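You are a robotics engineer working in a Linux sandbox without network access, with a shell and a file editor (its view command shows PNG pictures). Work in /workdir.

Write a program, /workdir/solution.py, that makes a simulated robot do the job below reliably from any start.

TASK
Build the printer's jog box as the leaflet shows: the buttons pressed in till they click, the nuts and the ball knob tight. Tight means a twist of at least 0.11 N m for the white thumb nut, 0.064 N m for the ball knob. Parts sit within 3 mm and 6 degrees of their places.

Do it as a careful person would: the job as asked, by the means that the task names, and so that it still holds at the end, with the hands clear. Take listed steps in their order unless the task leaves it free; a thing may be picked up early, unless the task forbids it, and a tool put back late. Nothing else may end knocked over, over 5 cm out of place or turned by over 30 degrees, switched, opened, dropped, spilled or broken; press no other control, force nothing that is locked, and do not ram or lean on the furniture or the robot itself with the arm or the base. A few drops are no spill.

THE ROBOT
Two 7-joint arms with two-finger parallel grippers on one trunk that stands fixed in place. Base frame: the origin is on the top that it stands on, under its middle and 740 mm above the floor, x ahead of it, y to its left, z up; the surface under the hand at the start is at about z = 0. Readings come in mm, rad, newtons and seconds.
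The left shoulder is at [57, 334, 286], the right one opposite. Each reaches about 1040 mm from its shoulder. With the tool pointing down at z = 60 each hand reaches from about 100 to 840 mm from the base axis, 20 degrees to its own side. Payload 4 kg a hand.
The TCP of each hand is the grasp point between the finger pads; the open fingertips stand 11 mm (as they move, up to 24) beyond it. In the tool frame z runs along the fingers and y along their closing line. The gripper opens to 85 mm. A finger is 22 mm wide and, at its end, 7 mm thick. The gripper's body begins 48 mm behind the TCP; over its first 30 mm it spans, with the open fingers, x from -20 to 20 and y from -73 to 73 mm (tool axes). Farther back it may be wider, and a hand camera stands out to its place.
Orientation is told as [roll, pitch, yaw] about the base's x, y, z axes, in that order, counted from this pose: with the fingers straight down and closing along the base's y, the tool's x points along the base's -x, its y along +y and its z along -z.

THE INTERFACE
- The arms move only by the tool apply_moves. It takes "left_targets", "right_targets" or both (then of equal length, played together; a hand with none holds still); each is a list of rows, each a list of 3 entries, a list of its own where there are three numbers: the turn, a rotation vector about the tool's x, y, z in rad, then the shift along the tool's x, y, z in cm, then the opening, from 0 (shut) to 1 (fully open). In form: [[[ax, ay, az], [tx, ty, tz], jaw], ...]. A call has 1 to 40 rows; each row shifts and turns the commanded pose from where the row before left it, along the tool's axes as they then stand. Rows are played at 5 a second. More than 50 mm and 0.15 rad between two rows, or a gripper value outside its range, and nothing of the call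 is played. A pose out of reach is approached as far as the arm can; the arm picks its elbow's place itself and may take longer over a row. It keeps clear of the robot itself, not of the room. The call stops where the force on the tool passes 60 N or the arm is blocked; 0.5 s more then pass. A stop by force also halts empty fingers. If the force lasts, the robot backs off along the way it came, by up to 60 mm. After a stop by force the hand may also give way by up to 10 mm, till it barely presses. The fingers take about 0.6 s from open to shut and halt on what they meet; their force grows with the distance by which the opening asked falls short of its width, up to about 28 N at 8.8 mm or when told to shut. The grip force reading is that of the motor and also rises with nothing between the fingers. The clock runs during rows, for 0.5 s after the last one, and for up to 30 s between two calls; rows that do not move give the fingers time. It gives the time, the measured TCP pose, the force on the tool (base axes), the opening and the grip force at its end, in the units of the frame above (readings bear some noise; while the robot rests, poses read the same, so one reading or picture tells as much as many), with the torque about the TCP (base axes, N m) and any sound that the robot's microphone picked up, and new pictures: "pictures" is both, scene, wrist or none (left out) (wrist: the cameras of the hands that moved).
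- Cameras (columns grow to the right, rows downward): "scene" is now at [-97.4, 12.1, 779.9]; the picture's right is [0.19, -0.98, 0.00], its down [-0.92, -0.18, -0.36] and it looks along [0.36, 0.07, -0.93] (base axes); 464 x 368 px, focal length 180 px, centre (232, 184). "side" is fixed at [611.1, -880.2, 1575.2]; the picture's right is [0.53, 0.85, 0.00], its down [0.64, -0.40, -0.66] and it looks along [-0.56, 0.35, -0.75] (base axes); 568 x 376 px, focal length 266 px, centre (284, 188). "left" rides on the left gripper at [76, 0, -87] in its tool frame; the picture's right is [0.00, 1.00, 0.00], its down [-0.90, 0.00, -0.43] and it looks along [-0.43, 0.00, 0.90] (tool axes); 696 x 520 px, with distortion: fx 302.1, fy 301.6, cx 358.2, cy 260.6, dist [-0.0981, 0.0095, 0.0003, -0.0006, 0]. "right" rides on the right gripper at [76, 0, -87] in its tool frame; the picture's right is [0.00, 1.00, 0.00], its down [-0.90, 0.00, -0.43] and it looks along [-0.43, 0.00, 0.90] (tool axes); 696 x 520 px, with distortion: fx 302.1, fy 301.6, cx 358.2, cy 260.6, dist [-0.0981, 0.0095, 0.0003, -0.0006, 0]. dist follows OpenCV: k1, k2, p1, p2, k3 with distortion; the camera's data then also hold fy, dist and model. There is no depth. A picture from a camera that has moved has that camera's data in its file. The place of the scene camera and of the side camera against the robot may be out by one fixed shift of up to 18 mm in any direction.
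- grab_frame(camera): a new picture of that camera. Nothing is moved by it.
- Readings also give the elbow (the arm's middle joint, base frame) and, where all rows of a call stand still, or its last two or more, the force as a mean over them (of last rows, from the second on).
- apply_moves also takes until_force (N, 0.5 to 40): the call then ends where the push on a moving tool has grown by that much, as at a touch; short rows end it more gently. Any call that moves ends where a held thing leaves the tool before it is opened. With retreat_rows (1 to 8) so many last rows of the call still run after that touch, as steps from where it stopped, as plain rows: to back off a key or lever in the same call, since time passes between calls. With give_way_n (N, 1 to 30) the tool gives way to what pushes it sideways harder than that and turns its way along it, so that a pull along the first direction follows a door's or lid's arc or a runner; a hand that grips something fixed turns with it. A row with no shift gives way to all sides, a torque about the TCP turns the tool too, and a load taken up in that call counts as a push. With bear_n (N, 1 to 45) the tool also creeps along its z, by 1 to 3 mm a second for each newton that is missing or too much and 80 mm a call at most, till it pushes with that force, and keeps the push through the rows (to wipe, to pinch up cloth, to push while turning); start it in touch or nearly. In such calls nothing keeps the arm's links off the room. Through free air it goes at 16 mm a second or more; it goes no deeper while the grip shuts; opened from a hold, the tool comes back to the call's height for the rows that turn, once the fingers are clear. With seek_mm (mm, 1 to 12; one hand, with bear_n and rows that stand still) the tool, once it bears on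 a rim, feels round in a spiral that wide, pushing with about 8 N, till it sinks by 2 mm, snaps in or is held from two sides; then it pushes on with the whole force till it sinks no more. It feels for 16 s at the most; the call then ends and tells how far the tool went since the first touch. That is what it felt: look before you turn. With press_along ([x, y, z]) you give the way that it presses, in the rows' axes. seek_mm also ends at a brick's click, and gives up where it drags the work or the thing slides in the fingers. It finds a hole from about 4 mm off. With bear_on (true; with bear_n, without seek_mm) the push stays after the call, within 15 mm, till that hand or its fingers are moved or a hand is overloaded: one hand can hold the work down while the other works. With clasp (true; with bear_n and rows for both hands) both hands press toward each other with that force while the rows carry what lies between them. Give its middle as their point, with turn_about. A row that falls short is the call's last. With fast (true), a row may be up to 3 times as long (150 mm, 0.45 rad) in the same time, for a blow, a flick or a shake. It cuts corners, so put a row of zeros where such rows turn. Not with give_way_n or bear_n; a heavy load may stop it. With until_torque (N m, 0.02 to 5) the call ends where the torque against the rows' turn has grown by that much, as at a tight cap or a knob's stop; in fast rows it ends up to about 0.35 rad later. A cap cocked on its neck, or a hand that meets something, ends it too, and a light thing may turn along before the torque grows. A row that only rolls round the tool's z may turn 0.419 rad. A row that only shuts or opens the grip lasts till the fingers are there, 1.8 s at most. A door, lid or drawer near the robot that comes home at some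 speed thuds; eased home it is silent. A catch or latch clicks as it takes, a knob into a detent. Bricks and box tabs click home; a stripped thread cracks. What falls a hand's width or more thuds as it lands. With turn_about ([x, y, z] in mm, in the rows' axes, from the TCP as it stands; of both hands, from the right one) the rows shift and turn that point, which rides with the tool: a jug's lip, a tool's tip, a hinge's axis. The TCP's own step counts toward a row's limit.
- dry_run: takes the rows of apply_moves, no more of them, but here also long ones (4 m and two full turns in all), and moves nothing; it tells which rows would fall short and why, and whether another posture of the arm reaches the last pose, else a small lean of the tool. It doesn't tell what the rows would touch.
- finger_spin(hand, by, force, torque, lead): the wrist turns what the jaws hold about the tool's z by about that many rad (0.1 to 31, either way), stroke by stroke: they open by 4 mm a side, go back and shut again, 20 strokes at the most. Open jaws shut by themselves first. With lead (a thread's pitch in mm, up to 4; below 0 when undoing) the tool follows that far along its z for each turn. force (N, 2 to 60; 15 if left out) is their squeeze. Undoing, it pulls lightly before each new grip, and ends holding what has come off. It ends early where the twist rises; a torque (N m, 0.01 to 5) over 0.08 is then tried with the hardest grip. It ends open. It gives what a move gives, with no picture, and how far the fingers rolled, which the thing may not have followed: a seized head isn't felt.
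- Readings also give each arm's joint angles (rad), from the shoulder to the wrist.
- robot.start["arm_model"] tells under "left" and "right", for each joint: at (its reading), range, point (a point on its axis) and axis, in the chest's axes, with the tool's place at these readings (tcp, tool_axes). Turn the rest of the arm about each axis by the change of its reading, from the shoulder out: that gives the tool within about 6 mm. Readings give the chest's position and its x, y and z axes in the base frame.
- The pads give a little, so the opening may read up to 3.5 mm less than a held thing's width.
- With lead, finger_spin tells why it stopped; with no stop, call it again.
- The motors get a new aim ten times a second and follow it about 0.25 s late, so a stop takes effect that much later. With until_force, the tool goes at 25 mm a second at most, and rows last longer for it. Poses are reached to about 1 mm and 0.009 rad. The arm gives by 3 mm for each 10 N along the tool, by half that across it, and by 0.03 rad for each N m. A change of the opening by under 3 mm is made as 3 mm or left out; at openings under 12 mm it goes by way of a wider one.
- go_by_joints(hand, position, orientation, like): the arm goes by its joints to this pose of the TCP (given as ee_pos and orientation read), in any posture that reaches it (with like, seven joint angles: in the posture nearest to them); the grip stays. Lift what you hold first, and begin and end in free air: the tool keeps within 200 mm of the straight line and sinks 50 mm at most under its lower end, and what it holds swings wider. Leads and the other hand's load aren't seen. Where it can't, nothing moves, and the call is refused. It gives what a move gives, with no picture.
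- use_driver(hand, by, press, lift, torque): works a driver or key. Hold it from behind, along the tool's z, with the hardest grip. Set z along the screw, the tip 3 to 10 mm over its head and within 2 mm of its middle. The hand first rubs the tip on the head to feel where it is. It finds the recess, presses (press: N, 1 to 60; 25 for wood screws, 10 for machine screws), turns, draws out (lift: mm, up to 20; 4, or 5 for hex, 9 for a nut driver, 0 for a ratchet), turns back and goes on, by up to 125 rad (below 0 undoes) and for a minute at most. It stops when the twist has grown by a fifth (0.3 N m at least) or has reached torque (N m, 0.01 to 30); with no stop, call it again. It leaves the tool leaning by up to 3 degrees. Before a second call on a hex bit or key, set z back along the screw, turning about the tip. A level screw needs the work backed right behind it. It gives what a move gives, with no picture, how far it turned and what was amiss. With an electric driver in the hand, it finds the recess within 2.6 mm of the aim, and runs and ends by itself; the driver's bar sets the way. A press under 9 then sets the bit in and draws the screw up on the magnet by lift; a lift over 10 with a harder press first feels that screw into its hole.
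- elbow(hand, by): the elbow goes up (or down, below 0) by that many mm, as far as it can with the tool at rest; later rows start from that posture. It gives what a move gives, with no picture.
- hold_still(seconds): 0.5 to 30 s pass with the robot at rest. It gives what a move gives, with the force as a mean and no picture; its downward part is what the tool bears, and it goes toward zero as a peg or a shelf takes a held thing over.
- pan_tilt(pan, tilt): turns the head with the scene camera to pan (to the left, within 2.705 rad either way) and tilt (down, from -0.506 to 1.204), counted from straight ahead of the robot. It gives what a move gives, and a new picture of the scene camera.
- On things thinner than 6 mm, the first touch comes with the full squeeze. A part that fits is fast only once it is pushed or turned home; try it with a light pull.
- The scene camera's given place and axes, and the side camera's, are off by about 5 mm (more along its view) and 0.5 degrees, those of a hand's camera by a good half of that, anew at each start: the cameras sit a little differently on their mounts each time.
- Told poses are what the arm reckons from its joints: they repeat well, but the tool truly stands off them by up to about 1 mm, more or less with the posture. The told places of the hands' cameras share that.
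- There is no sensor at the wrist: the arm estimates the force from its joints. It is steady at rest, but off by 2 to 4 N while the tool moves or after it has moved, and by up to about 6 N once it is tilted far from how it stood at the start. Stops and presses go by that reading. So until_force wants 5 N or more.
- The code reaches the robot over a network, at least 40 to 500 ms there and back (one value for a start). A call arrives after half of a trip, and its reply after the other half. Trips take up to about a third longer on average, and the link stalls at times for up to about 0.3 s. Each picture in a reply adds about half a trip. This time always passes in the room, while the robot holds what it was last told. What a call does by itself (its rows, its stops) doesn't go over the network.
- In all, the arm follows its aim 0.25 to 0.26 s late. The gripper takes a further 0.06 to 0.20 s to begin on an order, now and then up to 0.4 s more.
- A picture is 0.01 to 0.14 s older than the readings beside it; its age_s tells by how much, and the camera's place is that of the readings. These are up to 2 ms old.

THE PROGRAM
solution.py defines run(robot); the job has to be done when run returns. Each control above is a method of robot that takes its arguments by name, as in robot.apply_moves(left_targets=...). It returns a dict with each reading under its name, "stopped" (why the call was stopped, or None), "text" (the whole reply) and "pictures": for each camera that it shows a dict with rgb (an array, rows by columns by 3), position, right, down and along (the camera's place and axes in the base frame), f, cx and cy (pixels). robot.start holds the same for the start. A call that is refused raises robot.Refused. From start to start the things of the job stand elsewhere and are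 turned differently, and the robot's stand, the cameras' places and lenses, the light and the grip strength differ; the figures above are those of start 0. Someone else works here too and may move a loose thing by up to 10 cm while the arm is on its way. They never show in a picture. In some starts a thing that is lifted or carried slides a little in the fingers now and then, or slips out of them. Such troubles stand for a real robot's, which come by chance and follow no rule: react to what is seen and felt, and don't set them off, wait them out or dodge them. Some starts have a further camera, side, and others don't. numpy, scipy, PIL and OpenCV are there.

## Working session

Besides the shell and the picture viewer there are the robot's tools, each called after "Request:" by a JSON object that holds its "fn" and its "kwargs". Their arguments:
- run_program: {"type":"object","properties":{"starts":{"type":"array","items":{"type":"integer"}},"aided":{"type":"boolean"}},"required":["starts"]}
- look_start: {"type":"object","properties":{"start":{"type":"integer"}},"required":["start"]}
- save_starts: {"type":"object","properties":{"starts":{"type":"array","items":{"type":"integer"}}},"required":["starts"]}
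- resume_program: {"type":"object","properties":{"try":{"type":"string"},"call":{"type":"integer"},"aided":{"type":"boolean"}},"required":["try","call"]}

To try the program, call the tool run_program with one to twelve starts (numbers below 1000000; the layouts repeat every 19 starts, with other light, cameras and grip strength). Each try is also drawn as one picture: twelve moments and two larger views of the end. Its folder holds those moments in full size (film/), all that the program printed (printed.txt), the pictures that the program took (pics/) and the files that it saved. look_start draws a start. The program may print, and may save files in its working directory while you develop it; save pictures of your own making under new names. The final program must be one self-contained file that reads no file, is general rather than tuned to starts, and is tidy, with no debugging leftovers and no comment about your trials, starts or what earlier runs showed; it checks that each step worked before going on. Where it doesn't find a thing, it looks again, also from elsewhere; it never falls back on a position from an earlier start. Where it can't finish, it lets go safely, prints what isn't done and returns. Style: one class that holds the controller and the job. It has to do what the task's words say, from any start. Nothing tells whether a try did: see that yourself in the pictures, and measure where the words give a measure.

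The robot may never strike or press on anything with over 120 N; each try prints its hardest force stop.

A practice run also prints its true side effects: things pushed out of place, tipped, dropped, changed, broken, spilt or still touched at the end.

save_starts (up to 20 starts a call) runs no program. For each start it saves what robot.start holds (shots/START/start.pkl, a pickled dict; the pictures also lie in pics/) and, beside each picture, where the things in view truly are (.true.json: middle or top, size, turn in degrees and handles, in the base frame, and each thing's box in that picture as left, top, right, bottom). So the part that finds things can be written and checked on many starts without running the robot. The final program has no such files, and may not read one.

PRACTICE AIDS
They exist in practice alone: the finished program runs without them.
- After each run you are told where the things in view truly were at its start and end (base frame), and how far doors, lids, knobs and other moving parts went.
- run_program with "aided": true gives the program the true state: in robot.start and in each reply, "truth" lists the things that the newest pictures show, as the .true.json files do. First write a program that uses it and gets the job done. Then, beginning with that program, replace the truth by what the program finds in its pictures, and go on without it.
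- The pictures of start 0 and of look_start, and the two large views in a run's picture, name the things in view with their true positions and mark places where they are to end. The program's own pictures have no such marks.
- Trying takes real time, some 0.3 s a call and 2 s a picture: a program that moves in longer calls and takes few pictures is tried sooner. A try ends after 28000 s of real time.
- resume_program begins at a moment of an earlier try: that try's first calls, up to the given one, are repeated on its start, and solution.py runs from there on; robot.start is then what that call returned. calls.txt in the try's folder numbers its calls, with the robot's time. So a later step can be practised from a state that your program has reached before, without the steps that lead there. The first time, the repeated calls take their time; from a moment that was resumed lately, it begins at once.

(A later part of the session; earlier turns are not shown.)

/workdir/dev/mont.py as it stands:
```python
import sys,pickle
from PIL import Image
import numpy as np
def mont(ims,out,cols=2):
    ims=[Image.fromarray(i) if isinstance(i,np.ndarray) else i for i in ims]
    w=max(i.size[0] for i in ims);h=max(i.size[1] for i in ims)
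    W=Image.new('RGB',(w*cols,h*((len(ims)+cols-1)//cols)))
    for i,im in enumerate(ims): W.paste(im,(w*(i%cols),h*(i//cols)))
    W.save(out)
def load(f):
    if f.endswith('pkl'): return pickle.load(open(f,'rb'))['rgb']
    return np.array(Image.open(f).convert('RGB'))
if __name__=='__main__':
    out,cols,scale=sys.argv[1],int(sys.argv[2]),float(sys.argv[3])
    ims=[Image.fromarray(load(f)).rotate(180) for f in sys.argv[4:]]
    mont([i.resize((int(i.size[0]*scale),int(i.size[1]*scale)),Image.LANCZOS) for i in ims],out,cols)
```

```bash
cd /workdir; cat dev/vis.py dev/m1.py dev/m3.py dev/m4.py dev/base.py; cat /tmp/o.txt | head -60
```

```text
import sys,pickle,os
sys.path.insert(0,os.path.dirname(__file__))
from mont import *
for _f in ['a_geometry','c_fitting']: exec(open('/workdir/src/'+_f+'.py').read())
def tones(rgb):
    t=np.log(cv2.GaussianBlur(rgb.astype(np.float32),(0,0),0.7)+30)
    return (t@np.array([[.3,.6,.1],[.9,-.9,0],[.35,.35,-.7]],np.float32).T)
def mkview(f,mount=np.zeros(6)):
    d=pickle.load(open(f,'rb')); R=np.c_[d['right'],d['down'],d['along']]; R=Rotation.from_matrix(R).as_matrix()
    clear=np.zeros(d['rgb'].shape[:2],np.float32); clear[4:-4,4:-4]=1
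    cv2.fillPoly(clear,[np.array([[0,390],[150,360],[205,305],[275,305],[275,430],[460,430],[460,305],[530,305],[580,360],[696,390],[696,520],[0,520]])],0)
    v=Record(d=d,rgb=d['rgb'],told=frame(d['position'],R),focal=np.array([d['f'],d['fy']]),centre=np.array([d['cx'],d['cy']]),dist=np.array(d['dist']),tones=tones(d['rgb']),clear=clear,blockers=[],tool=frame(*d['tool']))
    return mounted(v,mount)
def mounted(v,m):
    w=Record(**vars(v)); w.pose=v.told@frame(m[:3],turn(m[3:6]))
    if len(m)>6: w.focal=v.focal*(1+m[6]); w.centre=v.centre+m[7:9]; w.dist=v.dist+[m[9],0,0,0,0]
    return w
def draw(items,size=450,pad=1.25,full=False):
    v=items[0][2]; lines=[contour(*it,most=500) for it in items]
    P=np.concatenate([project(v,carry(it[1],it[0].corners)) for it in items]); c=(P.min(0)+P.max(0))/2; r=(P.max(0)-P.min(0)).max()/2*pad
    k=size/(2*r); M=np.array([[-k,0,size/2+k*c[0]],[0,-k,size/2+k*c[1]]])
    im=cv2.warpAffine(v.rgb,M,(size,size),flags=cv2.INTER_CUBIC)
    for l in lines:
        for p,o in zip(l.pixels,l.outer):
            q=M@[*p,1]; cv2.circle(im,(int(q[0]*16),int(q[1]*16)),12,(255,0,255) if o else (0,255,0),-1,cv2.LINE_AA,4)
    return im
def resid(it,reach=2):
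    l=contour(*it); o,w=nearest_edges(it[2],l,reach); g=w>0.5
    return len(o),round(g.mean(),2),round(float(np.median(abs(o[g]))),2)
def ortho(v,c,z,hx,hy,res=0.25,grid=10):
    Xs,Ys=np.meshgrid(np.arange(hx,-hx-1e-6,-res),np.arange(hy,-hy-1e-6,-res),indexing='ij')
    uv=project(v,np.stack([Xs+c[0],Ys+c[1],Xs*0+z],-1)).astype(np.float32)
    im=cv2.remap(v.rgb,uv[...,0],uv[...,1],cv2.INTER_CUBIC)
    if grid:
        for x in range(-int(hx//grid)*grid,int(hx)+1,grid):
            for y in range(-int(hy//grid)*grid,int(hy)+1,grid):
                cv2.circle(im,(int((hy-y)/res),int((hx-x)/res)),2 if x and y else 3,(255,0,0) if x and y else (0,0,255),-1)
    return im
from vis import *
D='/workdir/runs/004_start0/'
def panel(g):
    hs=[(0,60+g[0],10+g[1])]+[(x,y,12.5+g[2]) for x in (14+g[3],-34+g[4]) for y in (0+g[5],-41+g[6],-82+g[7])]+[(51+g[8],-96+g[9],3.7+g[10]),(-51-g[8],96-g[9],3.7+g[10])]
    return shape([block(65+g[11],110+g[12],0,5,'b'),block(6+g[13],25+g[14],5,25,'b',at=(58+g[15],0,0))],[mark(circle(r,5),(x,y,0)) for x,y,r in hs])
vs=[mkview(D+f'cal{i}.pkl') for i in range(16)]
for v in vs[:6]: print(np.round((invert(v.tool)@v.told)[:3,3],2),np.round(Rotation.from_matrix((invert(v.tool)@v.told)[:3,:3]).as_rotvec(),4))
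P0=panel(np.zeros(16))
def pp(x): return frame([407+x[0],350+x[1],20+x[2]],turn([0,0,x[3]]))
use=[v for i,v in enumerate(vs) if i%4 in(1,2)]
x=fit(lambda x:[(P0,pp(x[6:]),mounted(v,x[:6])) for v in use],[3,3,3,.006,.006,.006,1,1,.3,.01],[12,10,8,6,4,3,2,2],most=500)
print(np.round(x,4))
def sc(x):
    P=panel(x[10:]); return [(P,pp(x[6:10]),mounted(v,x[:6])) for v in use]
x=fit(sc,[3,3,3,.006,.006,.006,1,1,.3,.01]+[2]*11+[.1,.1,2,2,2],[3,2,2,1.5,1.5],start=np.r_[x,np.zeros(16)],most=600)
print(np.round(x[:10],4),np.round(x[10:],2)); print([resid(i) for i in sc(x)])
np.save('/tmp/mL.npy',x[:6])
mont([draw([i],900,1.05) for i in sc(x)[:4:3]],'/tmp/a.png',2)
from vis import *
D='/workdir/runs/004_start0/'; mL=np.load('/tmp/mL.npy')
def case(g):
    H=46+g[0]; S=[]
    for s in (-1,1):
        S+=[block(1.5+g[1],103,4,H,'w',(s*(63.5+g[2]),0,0)),block(58,1.5+g[1],4,H,'w',(0,s*(108.5+g[3]),0))]
        S+=[lathe([(8+g[4],4),(8+g[4],H)],'w',(s*(51+g[5]),-s*(96+g[6]),0),20),lathe([(3+g[7],H),(3+g[7],56),(2,57)],'m',(s*(51+g[5]),-s*(96+g[6]),0),12)]
        for k,(y,hx,hy) in enumerate([(60,21,21),(-8,23,17),(-64,24,13)]):
            y+=g[8+k]; c=0.7+g[11]; t=1.5+g[12]; T=12+g[13]
            S.append(block(hx+c+2*t,t,4+g[14],T,'w',(0,y+s*(hy+c+t),0)))
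            for u in (-1,1): S.append(block(t,(hy+c-9)/2,4+g[14],T,'w',(s*(hx+c+t),y+u*(hy+c+9)/2,0)))
    S.append(block(64,109,0,3.9+g[14],'w',drawn=False))
    return shape(S)
C0=case(np.zeros(15))
def pp(x): return frame([340+x[0],100+x[1],8+x[2]],turn([0,0,x[3]]))
use=[mkview(D+f'cal{i}.pkl') for i in range(16) if i%4 in (0,3)]
x=fit(lambda x:[(C0,pp(x[6:]),mounted(v,x[:6]+mL)) for v in use],[.5,.5,.5,.002,.002,.002,1,1,.3,.01],[3,2,2,1.5],most=500)
print('L',np.round(x,4))
def sc(x):
    P=case(x[10:]); return [(P,pp(x[6:10]),mounted(v,x[:6]+mL)) for v in use]
x=fit(sc,[.5,.5,.5,.002,.002,.002,1,1,.3,.01]+[1]*15,[2,1.5,1.5],start=np.r_[x,np.zeros(15)],most=900)
print(np.round(x[:10],4),np.round(x[10:],2)); print([resid(i) for i in sc(x)])
ims=[draw([sc(x)[2]],900,1.05)]
use=[mkview(D+f'calr{i}.pkl') for i in range(12)]
x=fit(lambda x:[(C0,pp(x[6:]),mounted(v,x[:6])) for v in use],[3,3,3,.006,.006,.006,1,1,.3,.01],[12,10,8,6,4,3,2,2,1.5,1.5],most=500)
print('R',np.round(x,4)); np.save('/tmp/mR.npy',x[:6]); its=[(C0,pp(x[6:]),mounted(v,x[:6])) for v in use]; print([resid(i) for i in its])
mont(ims+[draw([its[3]],900,1.05)],'/tmp/a.png',2)
from vis import *
D='/workdir/runs/004_start0/'; mL=np.load('/tmp/mL.npy'); mR=np.load('/tmp/mR.npy')
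def joy(g): return shape([block(21+g[0],21+g[0],0,30+g[1],'k'),lathe([(16+g[2],30+g[1]),(16+g[2],34+g[3])],'k'),lathe([(4.5+g[4],34+g[3]),(4.5+g[4],72+g[5])],'m',count=16),lathe([(3+g[6],72+g[5]),(3+g[6],78+g[7])],'m',count=16)]+[block(*((2+g[8],7+g[9]) if a else (7+g[9],2+g[8])),30+g[1],31+g[1],'c',at=(a*(18.5+g[10]),b*(18.5+g[10]),0)) for a,b in [(1,0),(-1,0),(0,1),(0,-1)]])
def bat(g): return shape([pillow(23+g[0],8.5+g[1],0,17+g[2],4+g[3],'t',(0,s*(8.5+g[4]),0)) for s in (-1,1)])
def rad(g): return shape([block(24+g[0],13+g[1],0,10+g[2],'r'),block(10+g[3],9+g[4],10+g[2],13+g[5],'m')]+[lathe([(2.7+g[6],10+g[2]),(2.7+g[6],14+g[7])],'b',(s*(17+g[8]),0,0),12) for s in (-1,1)])
def nut(g): return shape([lathe([(11.8+g[0],0),(11.8+g[0],14+g[1])],'w')],[mark(circle(6+g[2],14+g[1])),mark(circle(3.3+g[3],14+g[1]))])
def ball(g): return shape([lathe([((17+g[0])*np.cos(a),13.5+g[1]+(17+g[0])*np.sin(a)) for a in np.linspace(-0.92,1.45,16)],'o')])
def col(g): return shape([lathe([(16+g[0],0),(16+g[0],8+g[1]),(8+g[2],12+g[3])],'k')],[mark(circle(5.2+g[4],12+g[3])),mark(circle(16+g[0],8+g[1]))])
def but(g): return shape([lathe([(12+g[0],0),(12+g[0],20+g[1])],'y'),lathe([(14+g[2],20+g[1]),(14+g[2],24+g[3])],'y'),lathe([(10.3+g[4],24+g[3]),(10.3+g[4],27.5+g[5]),(6,28.3+g[5])],'y')])
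def stop(g): return shape([lathe([(12+g[0],0),(12+g[0],20+g[1])],'k'),lathe([(14+g[2],20+g[1]),(14+g[2],24+g[3])],'y'),lathe([(12,24+g[3]),(12,30+g[4])],'k'),lathe([(15.5+g[5],30+g[4]),(15.5+g[5],38+g[6]),(9,40+g[6])],'r')])
ims=[]
for name,mk,n,c,yaw,files,m in [('joy',joy,11,(267,335,8),73,['joy0','joy1','joy2','joyt0','joyt1','joyt2'],mL),('bat',bat,5,(206,297,8),-177+90,['bat0','bat1','bat3','joy2'],mL),('rad',rad,9,(155,425,0),-7+90,['rad0','rad1','rad3'],mL),
  ('nut',nut,4,(408,-74,8),0,['nut0','nut1','nut2'],mR),('ball',ball,2,(501,-203,0),0,['ball0','ball1','ball2'],mR),('col',col,5,(462,-331,0),0,['col0','col1','col2'],mR),('but',but,6,(293,-135,8),0,['yel0','yel1','yel2'],mR),('stop',stop,7,(254,-218,8),0,['stop0','stop1','stop2'],mR)]:
    vs=[mkview(D+f+'.pkl',m) for f in files]
    def sc(x):
        S=mk(x[4:]); return [(S,frame(np.array(c)+x[:3],turn([0,0,np.radians(yaw)+x[3]])),v) for v in vs]
    x=fit(sc,[1,1,.1,.02]+[1.5]*n,[5,4,3,2,2,1.5,1.5],most=500)
    print(name,np.round(x[:4],2),np.round(x[4:],2),[resid(i)[2] for i in sc(x)])
    ims+=[draw([sc(x)[i]],380) for i in (0,1)]
mont(ims,'/tmp/b.png',4)
import numpy as np, pickle, json
from scipy.spatial.transform import Rotation as Rot
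R0=np.diag([-1.,1.,-1.]); Z=[0,0,0]
BASE={'left':np.array([60,330.]),'right':np.array([60,-330.])}
def rot(yaw=0,pitch=0,roll=0): return Rot.from_euler('xyz',[roll,pitch,yaw]).as_matrix()@R0
class B:
    def __init__(s,robot):
        s.r=robot; s.last=robot.start; s.jaw={h:min(1.0,s.last[h+'_grip_width']/85) for h in BASE}; s.aim={h:s.pose(h) for h in BASE}; s.v=True
    def pose(s,h):
        return np.array(s.last[h+'_ee_pos'],float), Rot.from_euler('xyz',s.last[h+'_orientation']).as_matrix()@R0
    def rows(s,h,p,R,step=40,astep=0.14,long=False,ease=True):
        p0,Ra=s.aim[h]; p=np.array(p,float)
        rv=Rot.from_matrix(Ra.T@R).as_rotvec()
        tw=0
        if long: tw=-2*np.pi*np.sign(rv[2])
        n=int(max(1,np.ceil(np.linalg.norm(p-p0)/step),np.ceil((np.linalg.norm(rv+[0,0,tw]))/astep)))
        w=np.ones(n)
        if ease and n>1: w=np.r_[0.4,np.ones(n-1),0.45,0.15]
        f=np.cumsum(w)/w.sum(); out=[];Rc=Ra;pc=p0
        for a in f:
            Rn=Ra@Rot.from_rotvec(rv*a).as_matrix()@Rot.from_rotvec([0,0,tw*a]).as_matrix(); pn=p0+(p-p0)*a
            out.append([Rot.from_matrix(Rc.T@Rn).as_rotvec().tolist(),(Rc.T@(pn-pc)/10).tolist(),float(s.jaw[h])]); Rc,pc=Rn,pn
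        return out
    def play(s,h,rows,**k):
        s.last=s.r.apply_moves(**{h+'_targets':rows},**k); return s.last
    def sync(s,h): s.aim[h]=s.pose(h)
    def go(s,h,p,R=None,jaw=None,step=40,astep=0.13,still=1,**k):
        if R is None: R=s.aim[h][1]
        if jaw is not None: s.jaw[h]=jaw
        p=np.array(p,float)
        rows=s.rows(h,p,R,step,astep,ease=not k)
        if Rot.from_matrix(s.aim[h][1].T@R).magnitude()>0.7 and len(rows)<=40:
            if 'short' in s.r.dry_run(**{h+'_targets':rows})['text']: rows=s.rows(h,p,R,step,astep,long=True)
        if not k: rows+=[[Z,Z,s.jaw[h]]]*still
        while len(rows)>40:
            s.play(h,rows[:40],**k); rows=rows[40:]
            if s.last['stopped']: break
        else: s.play(h,rows,**k)
        r=s.last; q,Q=s.pose(h); s.aim[h]=(p,R)
        bad=r['stopped'] or np.linalg.norm(q-p)>2.5 or Rot.from_matrix(Q@R.T).magnitude()>0.03
        if bad: s.sync(h)
        if s.v or bad: print('go',h,np.round(p,1),'err',np.round(q-p,1),np.round(Rot.from_matrix(Q@R.T).as_rotvec(),3),'F',r[h+'_ft_force'],'w',r[h+'_grip_width'],'t',r['t'],(r['stopped'] or '')[:70],r.get('sound',''))
        return r
    def fine(s,h,p,R=None):
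        if R is None: R=s.aim[h][1]
        p=np.array(p,float); s.go(h,p,R)
        for i in range(4):
            q,Q=s.pose(h)
            if np.linalg.norm((q-p)[:2])<0.35: break
            v=s.v; s.v=False; s.go(h,s.aim[h][0]+(p-q)*0.7,s.aim[h][1],still=0); s.v=v
    def grip(s,h,jaw):
        s.jaw[h]=jaw
        r=s.play(h,[[Z,Z,jaw]])
        if s.v: print('grip',h,round(jaw*85,1),r[h+'_grip_width'],r[h+'_grasp_force'],r[h+'_ft_force'],r['stopped'] or '')
        return r
    def snap(s,h,name):
        r=s.r.grab_frame(camera=h); pic=dict(r['pictures'][h]); pic['tool']=s.pose(h); pic['truth']=r.get('truth'); pic['width']=s.last[h+'_grip_width']; pic['hand']=h
        pickle.dump(pic,open(name+'.pkl','wb')); return pic
    def look(s,h,c,yaw,pitch,dist,off=-0.25,**k):
        R=rot(yaw,pitch); a=0.447+off; d=R@np.array([-np.sin(a),0,np.cos(a)])
        return s.go(h,np.array(c,float)-d*dist-R@np.array([76,0,-87.]),R,**k)
def tip(w): return float(np.interp(w,[0,12,25,40,55,70,85],[24.2,24.3,24,22.4,20,15.9,10.8]))
def say(r,h,tag):
    t=r['text'].split('\n'); ex=[l for l in t if not l.startswith(('left_','right_','chest','head','t:','left joints','right joints'))]
    print(tag,'t',r['t'],r[h+'_ee_pos'],r[h+'_orientation'],'F',r[h+'_ft_force'],'M',r[h+'_moment'],'w',r[h+'_grip_width'],r[h+'_grasp_force'],'|',' | '.join(ex)[:420])
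def truth(b,h,name):
    p=b.snap(h,'t_%s_%d'%(name.replace(' ','_'),b.last['t']))
    for t in p['truth'] or []:
        if name in t['name']: print('   TRUTH',{k:v for k,v in t.items() if k not in('size','box')})
def pick(b,h,c,foot,tipz,w,yaw,up=150,op=12):
    z=foot+tipz+tip(w)
    b.go(h,[c[0],c[1],up],rot(yaw),jaw=(w+op)/85); b.go(h,[c[0],c[1],z+15]); b.fine(h,[c[0],c[1],z]); r=b.grip(h,0); say(r,h,'gripped'); b.go(h,[c[0],c[1],up],step=25)
    return z-foot
def lower(b,h,c,z0,z1,yaw,up=150,force=6):
    b.go(h,[c[0],c[1],up],rot(yaw),step=30); b.fine(h,[c[0],c[1],z0]); say(b.last,h,'over')
    r=b.go(h,b.aim[h][0]+[0,0,z1-z0],step=1.0,until_force=force); say(r,h,'lowered to %.1f'%z1); return r
def seek(b,h,n=10,mm=4):
    r=b.play(h,[[Z,Z,b.jaw[h]]]*2,bear_n=n,seek_mm=mm); b.sync(h); say(r,h,'seek'); return r
def release(b,h,w,up=150):
    b.grip(h,w/85); p=b.aim[h][0]; b.go(h,[p[0],p[1],up])
def press(b,h,c,top,force,depth=15):
    b.go(h,[c[0],c[1],top+24+12],jaw=0); b.go(h,[c[0],c[1],top+24+2])
    r=b.go(h,[c[0],c[1],top+24-depth],step=1.0,until_force=force); say(r,h,'press top=%.1f'%(r[h+'_ee_pos'][2]-24.2)); return r
--- 0 [507.2, 304.3, 317.6] [442.0, -127.4, 304.3] [0.192, 1.201] [-0.2, 0.1, 285.7] ['scene', 'right', 'left', 'side'] 302.1 (520, 696, 3) 179.6 (368, 464, 3)
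    ball knob [501.0, -203.0, 15.0] [34.0, 33.0, 30.0] 121.0 0 [0.0, 31.0]
    battery block [206.0, 297.0, 17.0] [34.0, 46.0, 17.0] -177.0 0 [8.0, 25.0]
    black push button [62.0, -104.0, 14.0] [28.0, 28.0, 28.0] -149.0 0 [0.0, 29.0]
    black push button [170.0, -134.0, 14.0] [28.0, 28.0, 28.0] -116.0 0 [0.0, 29.0]
    button panel [407.0, 350.0, 33.0] [220.0, 130.0, 25.0] -90.0 0 [20.0, 45.0]
    dust collar [462.0, -331.0, 6.0] [32.0, 32.0, 12.0] -13.0 0 [0.0, 12.0]
    green push button [296.0, -309.0, 14.0] [28.0, 28.0, 28.0] -59.0 0 [0.0, 29.0]
    jog box case [340.0, 100.0, 36.0] [220.0, 130.0, 57.0] -90.0 0 [8.0, 65.0]
    jog box leaflet [616.0, 109.0, 133.0] [420.0, 193.0, 265.0] -91.0 0 [0.0, 265.0]
    jog box parts board [340.0, 100.0, 10.0] [740.0, 290.0, 20.0] -90.0 0 [0.0, 20.0]
    joystick unit [267.0, 335.0, 47.0] [42.0, 42.0, 78.0] 73.0 0 [8.0, 86.0]
    stop button [254.0, -218.0, 28.0] [31.0, 31.0, 40.0] 22.0 0 [8.0, 49.0]
    white push button [144.0, -44.0, 14.0] [28.0, 28.0, 28.0] -134.0 0 [0.0, 29.0]
    white thumb nut [408.0, -74.0, 15.0] [24.0, 24.0, 14.0] 68.0 0 [8.0, 22.0]
    white thumb nut [452.0, -90.0, 15.0] [24.0, 24.0, 14.0] 29.0 0 [8.0, 22.0]
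    yellow push button [293.0, -135.0, 22.0] [28.0, 28.0, 28.0] -49.0 0 [8.0, 37.0]
--- 1 [519.4, 528.2, 281.2] [373.6, -41.3, 332.3] None [-0.1, -0.0, 285.8] ['scene', 'right', 'left', 'side'] 302.1 (520, 696, 3) 216.4 (368, 464, 3)
    ball knob [576.0, -224.0, 15.0] [34.0, 33.0, 30.0] 121.0 0 [0.0, 31.0]
    battery block [186.0, 307.0, 14.0] [34.0, 46.0, 17.0] -87.0 15 [0.0, 29.0]
    black push button [322.0, -114.0, 22.0] [28.0, 28.0, 28.0] -148.0 0 [8.0, 37.0]
    black push button [365.0, -167.0, 22.0] [28.0, 28.0, 28.0] -8.0 0 [8.0, 37.0]
    button panel [407.0, 350.0, 33.0] [220.0, 130.0, 25.0] -90.0 0 [20.0, 45.0]
    dust collar [396.0, -291.0, 6.0] [32.0, 32.0, 12.0] -46.0 0 [0.0, 12.0]
    green push button [134.0, -42.0, 14.0] [28.0, 28.0, 28.0] -173.0 0 [0.0, 29.0]
    jog box case [340.0, 100.0, 36.0] [220.0, 130.0, 57.0] -90.0 0 [8.0, 65.0]
    joystick unit [290.0, 375.0, 47.0] [42.0, 42.0, 78.0] 28.0 0 [8.0, 86.0]
    printed cone [660.0, 680.0, 35.0] [60.0, 60.0, 70.0] -90.0 0 [0.0, 70.0]
    radio module [159.0, 425.0, 7.0] [26.0, 48.0, 14.0] 157.0 0 [0.0, 14.0]
    trial print [680.0, 600.0, 45.0] [50.0, 30.0, 90.0] -76.0 0 [0.0, 90.0]
    white push button [303.0, -220.0, 22.0] [28.0, 28.0, 28.0] 159.0 0 [8.0, 37.0]
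    white thumb nut [465.0, 122.0, 15.0] [24.0, 24.0, 14.0] 171.0 0 [8.0, 22.0]
    white thumb nut [496.0, -91.0, 9.0] [24.0, 24.0, 14.0] 164.0 20 [-3.0, 21.0]
    yellow push button [296.0, -50.0, 22.0] [28.0, 28.0, 28.0] 2.0 0 [8.0, 37.0]
--- 2 [497.0, 301.7, 312.8] [443.7, -121.8, 331.1] [-0.009, 1.15] [0.0, -0.1, 285.7] ['scene', 'right', 'left', 'side'] 302.1 (520, 696, 3) 181.4 (368, 464, 3)
    ball knob [464.0, -203.0, 23.0] [34.0, 33.0, 30.0] 162.0 0 [8.0, 39.0]
    battery block [210.0, 265.0, 17.0] [34.0, 46.0, 17.0] -180.0 0 [8.0, 25.0]
    black push button [167.0, -85.0, 14.0] [28.0, 28.0, 28.0] 116.0 0 [0.0, 29.0]
    black push button [271.0, -305.0, 22.0] [28.0, 28.0, 28.0] -151.0 0 [8.0, 37.0]
    button panel [407.0, 300.0, 33.0] [220.0, 130.0, 25.0] -90.0 0 [20.0, 45.0]
    dust collar [469.0, -370.0, 6.0] [32.0, 32.0, 12.0] 141.0 0 [0.0, 12.0]
    green push button [238.0, -119.0, 22.0] [28.0, 28.0, 28.0] 142.0 0 [8.0, 37.0]
    jog box case [340.0, 50.0, 36.0] [220.0, 130.0, 57.0] -90.0 0 [8.0, 65.0]
    jog box leaflet [610.0, -35.0, 133.0] [420.0, 193.0, 265.0] -87.0 0 [0.0, 265.0]
    joystick unit [102.0, 180.0, 39.0] [42.0, 42.0, 78.0] -114.0 0 [0.0, 78.0]
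    radio module [209.0, 439.0, 11.0] [26.0, 48.0, 14.0] 154.0 10 [0.0, 23.0]
    stop button [211.0, -170.0, 28.0] [31.0, 31.0, 40.0] -168.0 0 [8.0, 49.0]
    white push button [60.0, -128.0, 14.0] [28.0, 28.0, 28.0] -41.0 0 [0.0, 29.0]
    white thumb nut [473.0, -82.0, 15.0] [24.0, 24.0, 14.0] -85.0 0 [8.0, 22.0]
    white thumb nut [473.0, 28.0, 15.0] [24.0, 24.0, 14.0] 85.0 0 [8.0, 22.0]
    yellow push button [211.0, -292.0, 22.0] [28.0, 28.0, 28.0] -137.0 0 [8.0, 37.0]
--- 3 [339.2, 163.7, 357.4] [438.8, -137.3, 320.0] None [0.0, 0.1, 285.7] ['scene', 'right', 'left', 'side'] 302.1 (520, 696, 3) 205.2 (368, 464, 3)
    ball knob [501.0, -272.0, 15.0] [34.0, 33.0, 30.0] -119.0 0 [0.0, 31.0]
    battery block [171.0, 267.0, 12.0] [34.0, 46.0, 17.0] -160.0 14 [0.0, 25.0]
    black push button [204.0, -210.0, 22.0] [28.0, 28.0, 28.0] 179.0 0 [8.0, 37.0]
    black push button [286.0, -358.0, 22.0] [28.0, 28.0, 28.0] 29.0 0 [8.0, 37.0]
    button panel [407.0, 250.0, 33.0] [220.0, 130.0, 25.0] -90.0 0 [20.0, 45.0]
    dust collar [480.0, -391.0, 6.0] [32.0, 32.0, 12.0] -84.0 0 [0.0, 12.0]
    green push button [133.0, -229.0, 14.0] [28.0, 28.0, 28.0] 93.0 0 [0.0, 29.0]
    jog box case [340.0, 0.0, 36.0] [220.0, 130.0, 57.0] -90.0 0 [8.0, 65.0]
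```

```bash
cd /workdir; python3 - <<'E'
import re
cur=None
ab={'ball knob':'ball','battery block':'bat','black push button':'blk','dust collar':'col','green push button':'grn','jog box case':'CASE','joystick unit':'joy','radio module':'rad','stop button':'stop','white push button':'wht','white thumb nut':'nut','yellow push button':'yel'}
out=''
for l in open('/tmp/o.txt'):
    if l.startswith('---'): out+='\n'+l.split()[1]+': '; continue
    m=re.match(r'\s+(.*?) \[(.*?)\] \[(.*?)\] (\S+) (\S+) \[(.*?)\]',l)
    if m and m[1] in ab:
        p=[int(float(x)) for x in m[2].split(',')]
        out+=f"{ab[m[1]]}({p[0]},{p[1]}{',t'+m[5] if m[5]!='0' else ''}) "
print(out)
E
cat runs/007_start1/printed.txt | head -30; ls runs/007_start1 runs/007_start1/pics
```

```text
0: ball(501,-203) bat(206,297) blk(62,-104) blk(170,-134) col(462,-331) grn(296,-309) CASE(340,100) joy(267,335) stop(254,-218) wht(144,-44) nut(408,-74) nut(452,-90) yel(293,-135) 
1: ball(576,-224) bat(186,307,t15) blk(322,-114) blk(365,-167) col(396,-291) grn(134,-42) CASE(340,100) joy(290,375) rad(159,425) wht(303,-220) nut(465,122) nut(496,-91,t20) yel(296,-50) 
2: ball(464,-203) bat(210,265) blk(167,-85) blk(271,-305) col(469,-370) grn(238,-119) CASE(340,50) joy(102,180) rad(209,439,t10) stop(211,-170) wht(60,-128) nut(473,-82) nut(473,28) yel(211,-292) 
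3: ball(501,-272) bat(171,267,t14) blk(204,-210) blk(286,-358) col(480,-391) grn(133,-229) CASE(340,0) joy(196,180) rad(257,377,t26) stop(103,-144) wht(290,-204) nut(483,-195,t2) nut(499,46,t90) yel(361,-204) 
4: ball(415,-257) bat(137,231) blk(170,-251,t84) blk(197,-364) col(478,-314) grn(279,-222) CASE(340,0) joy(269,245) rad(175,311,t19) stop(286,-427) wht(215,-134) nut(442,-1) nut(484,-78,t2) yel(267,-369) 
5: ball(571,-327) bat(175,188,t10) blk(244,-283) col(374,-289) grn(215,-202) CASE(340,-50) joy(164,101,t13) rad(217,270) stop(317,-207) wht(225,-381) nut(380,-240) nut(456,-28) yel(331,-401) 
6: ball(389,-279) bat(222,231) blk(306,-261) blk(368,-198) col(494,-335,t20) grn(170,-282,t84) CASE(340,0) joy(117,182) rad(201,299) stop(208,-141) wht(101,-163) nut(453,-188) nut(455,-115) yel(278,-328) 
7: ball(345,-298) bat(40,244) blk(57,-242) blk(174,-214) col(443,-252,t22) grn(158,-338,t84) CASE(290,50) joy(202,329) rad(218,459) stop(164,-119) wht(298,-101) nut(432,-154,t2) nut(445,163,t90) yel(251,-332) 
8: ball(393,-357) blk(180,-223,t84) col(467,-373,t31) grn(344,-233) CASE(340,0) joy(228,260) rad(249,363) stop(316,-332) wht(240,-252) nut(455,-51) nut(482,44) yel(338,-165) 
9: ball(421,-311) bat(253,148) blk(263,-399,t84) col(572,-335) grn(326,-229) CASE(340,0) joy(197,279) rad(179,368,t12) stop(228,-279) wht(206,-133) nut(421,-145) nut(433,-51) 
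10: ball(398,-209) bat(270,305) blk(302,-295,t84) col(479,-148) CASE(340,100) joy(119,231) rad(232,418) nut(380,-79) nut(463,31) yel(274,-222) 
11: ball(563,-246) bat(284,310) blk(271,-337) blk(339,-164) col(405,-373,t30) grn(320,-344) CASE(340,0) joy(130,193) rad(143,294) stop(330,-416) wht(183,-307) nut(445,-78) nut(448,-4) yel(168,-176,t84) 
12: ball(445,-336) bat(176,274,t10) blk(245,-361) blk(275,-166) col(509,-424) grn(166,-192,t84) CASE(340,0) joy(248,266) rad(220,381,t17) stop(162,-311,t83) wht(367,-267) nut(469,-132) nut(492,52,t42) yel(329,-422) 
13: ball(370,-269) bat(171,237,t9) blk(335,-91) blk(344,-168) col(470,-264) grn(318,-250) CASE(340,100) joy(288,399) rad(220,457) stop(236,-309,t83) wht(144,-227) nut(463,14) nut(499,-101) yel(251,-158) 
14: ball(435,-186) bat(94,243) blk(211,-50) blk(273,-228) col(468,-318) grn(135,-208) CASE(340,100) joy(260,299) rad(123,412) stop(104,-74) wht(304,-294) nut(378,-91) nut(491,47,t48) yel(302,-147) 
15: ball(413,-260) blk(356,-317) col(405,-168) grn(238,-232) CASE(340,100) joy(247,254) stop(249,-181) nut(461,129) nut(503,-47) yel(369,-92) 
16: ball(518,-302) blk(305,-120) col(440,-249,t27) CASE(290,50) joy(116,215,t9) rad(190,398) wht(247,-100) nut(405,-148) nut(406,4) yel(230,-347,t84) 
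17: ball(451,-340) bat(280,159) blk(268,-441) col(518,-230) CASE(340,0) rad(177,357,t11) stop(340,-315) wht(293,-179) nut(430,-204) nut(480,-15) 
18: ball(378,-233) bat(184,301) blk(282,-227) blk(297,-334) col(431,-293) CASE(290,50) joy(50,233) rad(192,441,t10) wht(215,-335,t84) nut(407,-75) nut(425,-169) yel(221,-175) 
s0 2.7 [0.969, 0.344, 0.958, 1.773, -0.302, 1.182, -3.063] [0.246, 0.283, -0.103, 1.717, 0.031, 1.143, 2.784]
short None left [26.9 -6.6 -0.8] None
short None right [23.8  5.7 -0.4] None
None 5.4 [1.072, 1.241, 2.351, 2.016, -0.866, 2.049, -3.06] [0.375, 0.079, 0.042, 1.976, -0.009, 1.086, 1.58]
short s1 left [94.6 83.2 -0.8] None
short s1 right [ 81.6 -46.4  -0.3] None
s1 6.2 [1.073, 1.237, 2.351, 2.019, -0.859, 2.049, -3.058] [0.41, 0.063, 0.019, 1.993, 0.012, 1.089, 1.47]
short s2 left [ 53.  -44.3  -2. ] None
short s2 right [37.4 39.2 -0.4] None
s2 7.4 [1.073, 1.241, 2.361, 2.032, -0.855, 2.042, -3.061] [0.414, 0.058, 0.026, 2.0, 0.019, 1.098, 1.285]
short s3 left [  51.6 -141.2   -2.4] None
short s3 right [-39.3 102.1  -0.3] None
s3 8.5 [1.066, 1.241, 2.365, 2.039, -0.85, 2.04, -3.068] [0.401, 0.072, 0.047, 1.984, 0.01, 1.119, 1.129]
runs/007_start1:
calls.txt
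film
film.png
pics
printed.txt
s0l.pkl
s0r.pkl
s1l.pkl
s1r.pkl
s2l.pkl
s2r.pkl
s3l.pkl
s3r.pkl
solution.py

runs/007_start1/pics:
000_left.json
000_left.png
000_right.json
000_right.png
000_scene.json
000_scene.png
000_side.json
000_side.png
001_left.json
001_left.png
001_right.json
001_right.png
004_left.json
004_left.png
004_right.json
004_right.png
005_left.json
005_left.png
005_right.json
005_right.png
006_left.json
006_left.png
006_right.json
006_right.png
```

```bash
cd /workdir; cat dev/mont.py; cat dev/e6.py; python3 - <<'E'
import pickle
d=pickle.load(open('shots/1/start.pkl','rb'))
print(d.keys())
print(d['text'])
print(d['arm_model'])
E
```

```text
import sys,pickle
from PIL import Image
import numpy as np
def mont(ims,out,cols=2):
    ims=[Image.fromarray(i) if isinstance(i,np.ndarray) else i for i in ims]
    w=max(i.size[0] for i in ims);h=max(i.size[1] for i in ims)
    W=Image.new('RGB',(w*cols,h*((len(ims)+cols-1)//cols)))
    for i,im in enumerate(ims): W.paste(im,(w*(i%cols),h*(i//cols)))
    W.save(out)
def load(f):
    if f.endswith('pkl'): return pickle.load(open(f,'rb'))['rgb']
    return np.array(Image.open(f).convert('RGB'))
if __name__=='__main__':
    out,cols,scale=sys.argv[1],int(sys.argv[2]),float(sys.argv[3])
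    ims=[Image.fromarray(load(f)).rotate(180) for f in sys.argv[4:]]
    mont([i.resize((int(i.size[0]*scale),int(i.size[1]*scale)),Image.LANCZOS) for i in ims],out,cols)
def run(robot):
    b=B(robot); pi=np.pi; seen={}
    def both(pl,Rl,pr,Rr,name=None):
        rl=b.rows('left',pl,Rl,45,0.14); rr=b.rows('right',pr,Rr,45,0.14); n=max(len(rl),len(rr))+1
        rl+=[[Z,Z,1.0]]*(n-len(rl)); rr+=[[Z,Z,1.0]]*(n-len(rr))
        r=b.last=robot.apply_moves(left_targets=rl,right_targets=rr,pictures='wrist' if name else 'none')
        for h,p,R in (('left',pl,Rl),('right',pr,Rr)):
            b.aim[h]=(np.array(p,float),R); q,Q=b.pose(h)
            if np.linalg.norm(q-p)>3 or r['stopped']: print('short',name,h,q-p,r['stopped']); b.sync(h)
            if name:
                pic=dict(r['pictures'][h]); pic.update(tool=(q,Q),truth=r.get('truth'),width=r[h+'_grip_width'],hand=h); pickle.dump(pic,open(f'{name}{h[0]}.pkl','wb'))
        print(name,r['t'],r['left_joint angles'],r['right_joint angles'])
    both([440,230,250],rot(0),[440,-200,250],rot(0),'s0')
    both([330,260,250],rot(1.57),[330,-230,250],rot(-1.57))
    both([260,170,250],rot(1.57,-0.1),[260,-170,250],rot(-1.57,-0.1),'s1')
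    both([300,300,250],rot(3.1,-0.1),[300,-260,250],rot(-3.1,-0.1),'s2')
    both([300,400,250],rot(4.3,-0.2),[380,-330,250],rot(-4.5,-0.2),'s3')
dict_keys(['stopped', 'text', 't', 'left_ee_pos', 'left_orientation', 'left_ft_force', 'left_moment', 'left_grip_width', 'left_grasp_force', 'left_joint angles', 'left_elbow', 'right_ee_pos', 'right_orientation', 'right_ft_force', 'right_moment', 'right_grip_width', 'right_grasp_force', 'right_joint angles', 'right_elbow', 'chest position', 'chest axes', 'pictures', 'arm_model'])
t: 0.0
left_ee_pos: [519.4, 528.2, 281.2]
left_orientation: [0.0, 0.0, 0.0]
left_ft_force: [0.0, 0.0, 0.0]
left_moment: [0.0, 0.0, 0.0]
left_grip_width: 85.2
left_grasp_force: 0.1
left_joint angles: [-0.002, 0.529, 0.695, 1.332, -0.333, 1.396, -2.456]
left_elbow: [276.0, 337.1, 647.0]
right_ee_pos: [373.6, -41.3, 332.3]
right_orientation: [0.0, 0.0, 0.0]
right_ft_force: [0.0, 0.0, 0.0]
right_moment: [0.0, 0.0, 0.0]
right_grip_width: 85.2
right_grasp_force: 0.2
right_joint angles: [0.602, 0.288, -0.188, 1.442, 0.054, 1.417, 2.349]
right_elbow: [161.0, -266.9, 689.9]
chest position: [-0.1, -0.0, 285.8]
chest axes: [[1.0, 0.0, 0.0], [0.0, 1.0, 0.0], [0.0, 0.0, 1.0]]
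{'left': {'at': [-0.00209, 0.52901, 0.69482, 1.33238, -0.33406, 1.39679, -2.45568], 'range': [[-3.05433, 3.05433], [-2.19911, 2.19911], [-3.05433, 3.05433], [0.03491, 2.53073], [-3.05433, 3.05433], [-2.04204, 2.04204], [-3.05433, 3.05433]], 'point': [[60.0, 330.0, -128.3], [60.0, 335.4, 0.0], [166.1, 342.0, 181.7], [275.9, 337.3, 361.2], [438.3, 462.4, 323.2], [519.1, 528.3, 304.9], [519.3, 528.3, 137.4]], 'axis': [[0.0, 0.0, -1.0], [-0.002, 1.0, 0.0], [0.5047, 0.001, 0.8633], [-0.5543, 0.767, 0.3231], [0.7623, 0.6237, -0.1728], [-0.6332, 0.774, 0.0001], [0.0002, 0.0003, -1.0]], 'slides': [False, False, False, False, False, False, False], 'tcp': [519.3, 528.3, -4.6], 'tool_axes': [[-1.0, 0.0002, -0.0002], [0.0002, 1.0, 0.0003], [0.0002, 0.0003, -1.0]]}, 'right': {'at': [0.60284, 0.2878, -0.18919, 1.44199, 0.05376, 1.41721, 2.34921], 'range': [[-3.05433, 3.05433], [-2.19911, 2.19911], [-3.05433, 3.05433], [0.03491, 2.53073], [-3.05433, 3.05433], [-2.04204, 2.04204], [-3.05433, 3.05433]], 'point': [[60.0, -330.0, -128.3], [63.0, -334.4, 0.0], [115.8, -305.8, 201.8], [160.5, -267.5, 403.8], [300.6, -116.2, 372.2], [373.9, -41.5, 356.0], [373.7, -41.4, 188.5]], 'axis': [[0.0, 0.0, 1.0], [-0.567, 0.8237, 0.0], [-0.2338, -0.1609, -0.9589], [-0.7055, 0.7067, 0.0534], [-0.6936, -0.7039, 0.1533], [-0.7123, 0.7019, 0.0003], [0.0004, 0.0, 1.0]], 'slides': [False, False, False, False, False, False, False], 'tcp': [373.7, -41.4, 46.5], 'tool_axes': [[-1.0, -0.0003, 0.0004], [-0.0003, 1.0, 0.0], [-0.0004, 0.0, -1.0]]}}
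```

```bash
cd /workdir; python3 dev/mont.py /tmp/a.png 3 0.9 runs/007_start7/s{0,1,2}l.pkl runs/007_start7/s3l.pkl runs/007_start7/s{0,1}r.pkl runs/007_start7/s{2,3}r.pkl; cat runs/007_start7/printed.txt
```

```text
s0 2.3 [-0.597, 0.627, -1.375, 1.724, 0.635, 1.33, 2.231] [0.166, 0.291, -0.206, 1.714, 0.063, 1.147, 2.752]
None 6.5 [-0.901, 0.066, -1.183, 2.033, 0.068, 1.08, 1.258] [0.279, 0.024, -0.07, 2.033, -0.002, 1.086, 1.223]
s1 8.6 [-0.508, 0.101, -1.335, 2.039, 0.183, 1.161, 0.663] [0.482, 0.005, -0.272, 2.056, 0.079, 1.148, 0.782]
s2 12.5 [-0.813, 0.021, -0.923, 2.051, 0.012, 1.18, -0.077] [0.223, 0.009, -0.024, 2.054, -0.026, 1.176, -0.197]
s3 16.5 [-1.014, 0.075, -0.597, 2.018, -0.098, 1.216, -0.705] [0.023, 0.14, 0.236, 1.929, -0.232, 1.168, -1.049]
```

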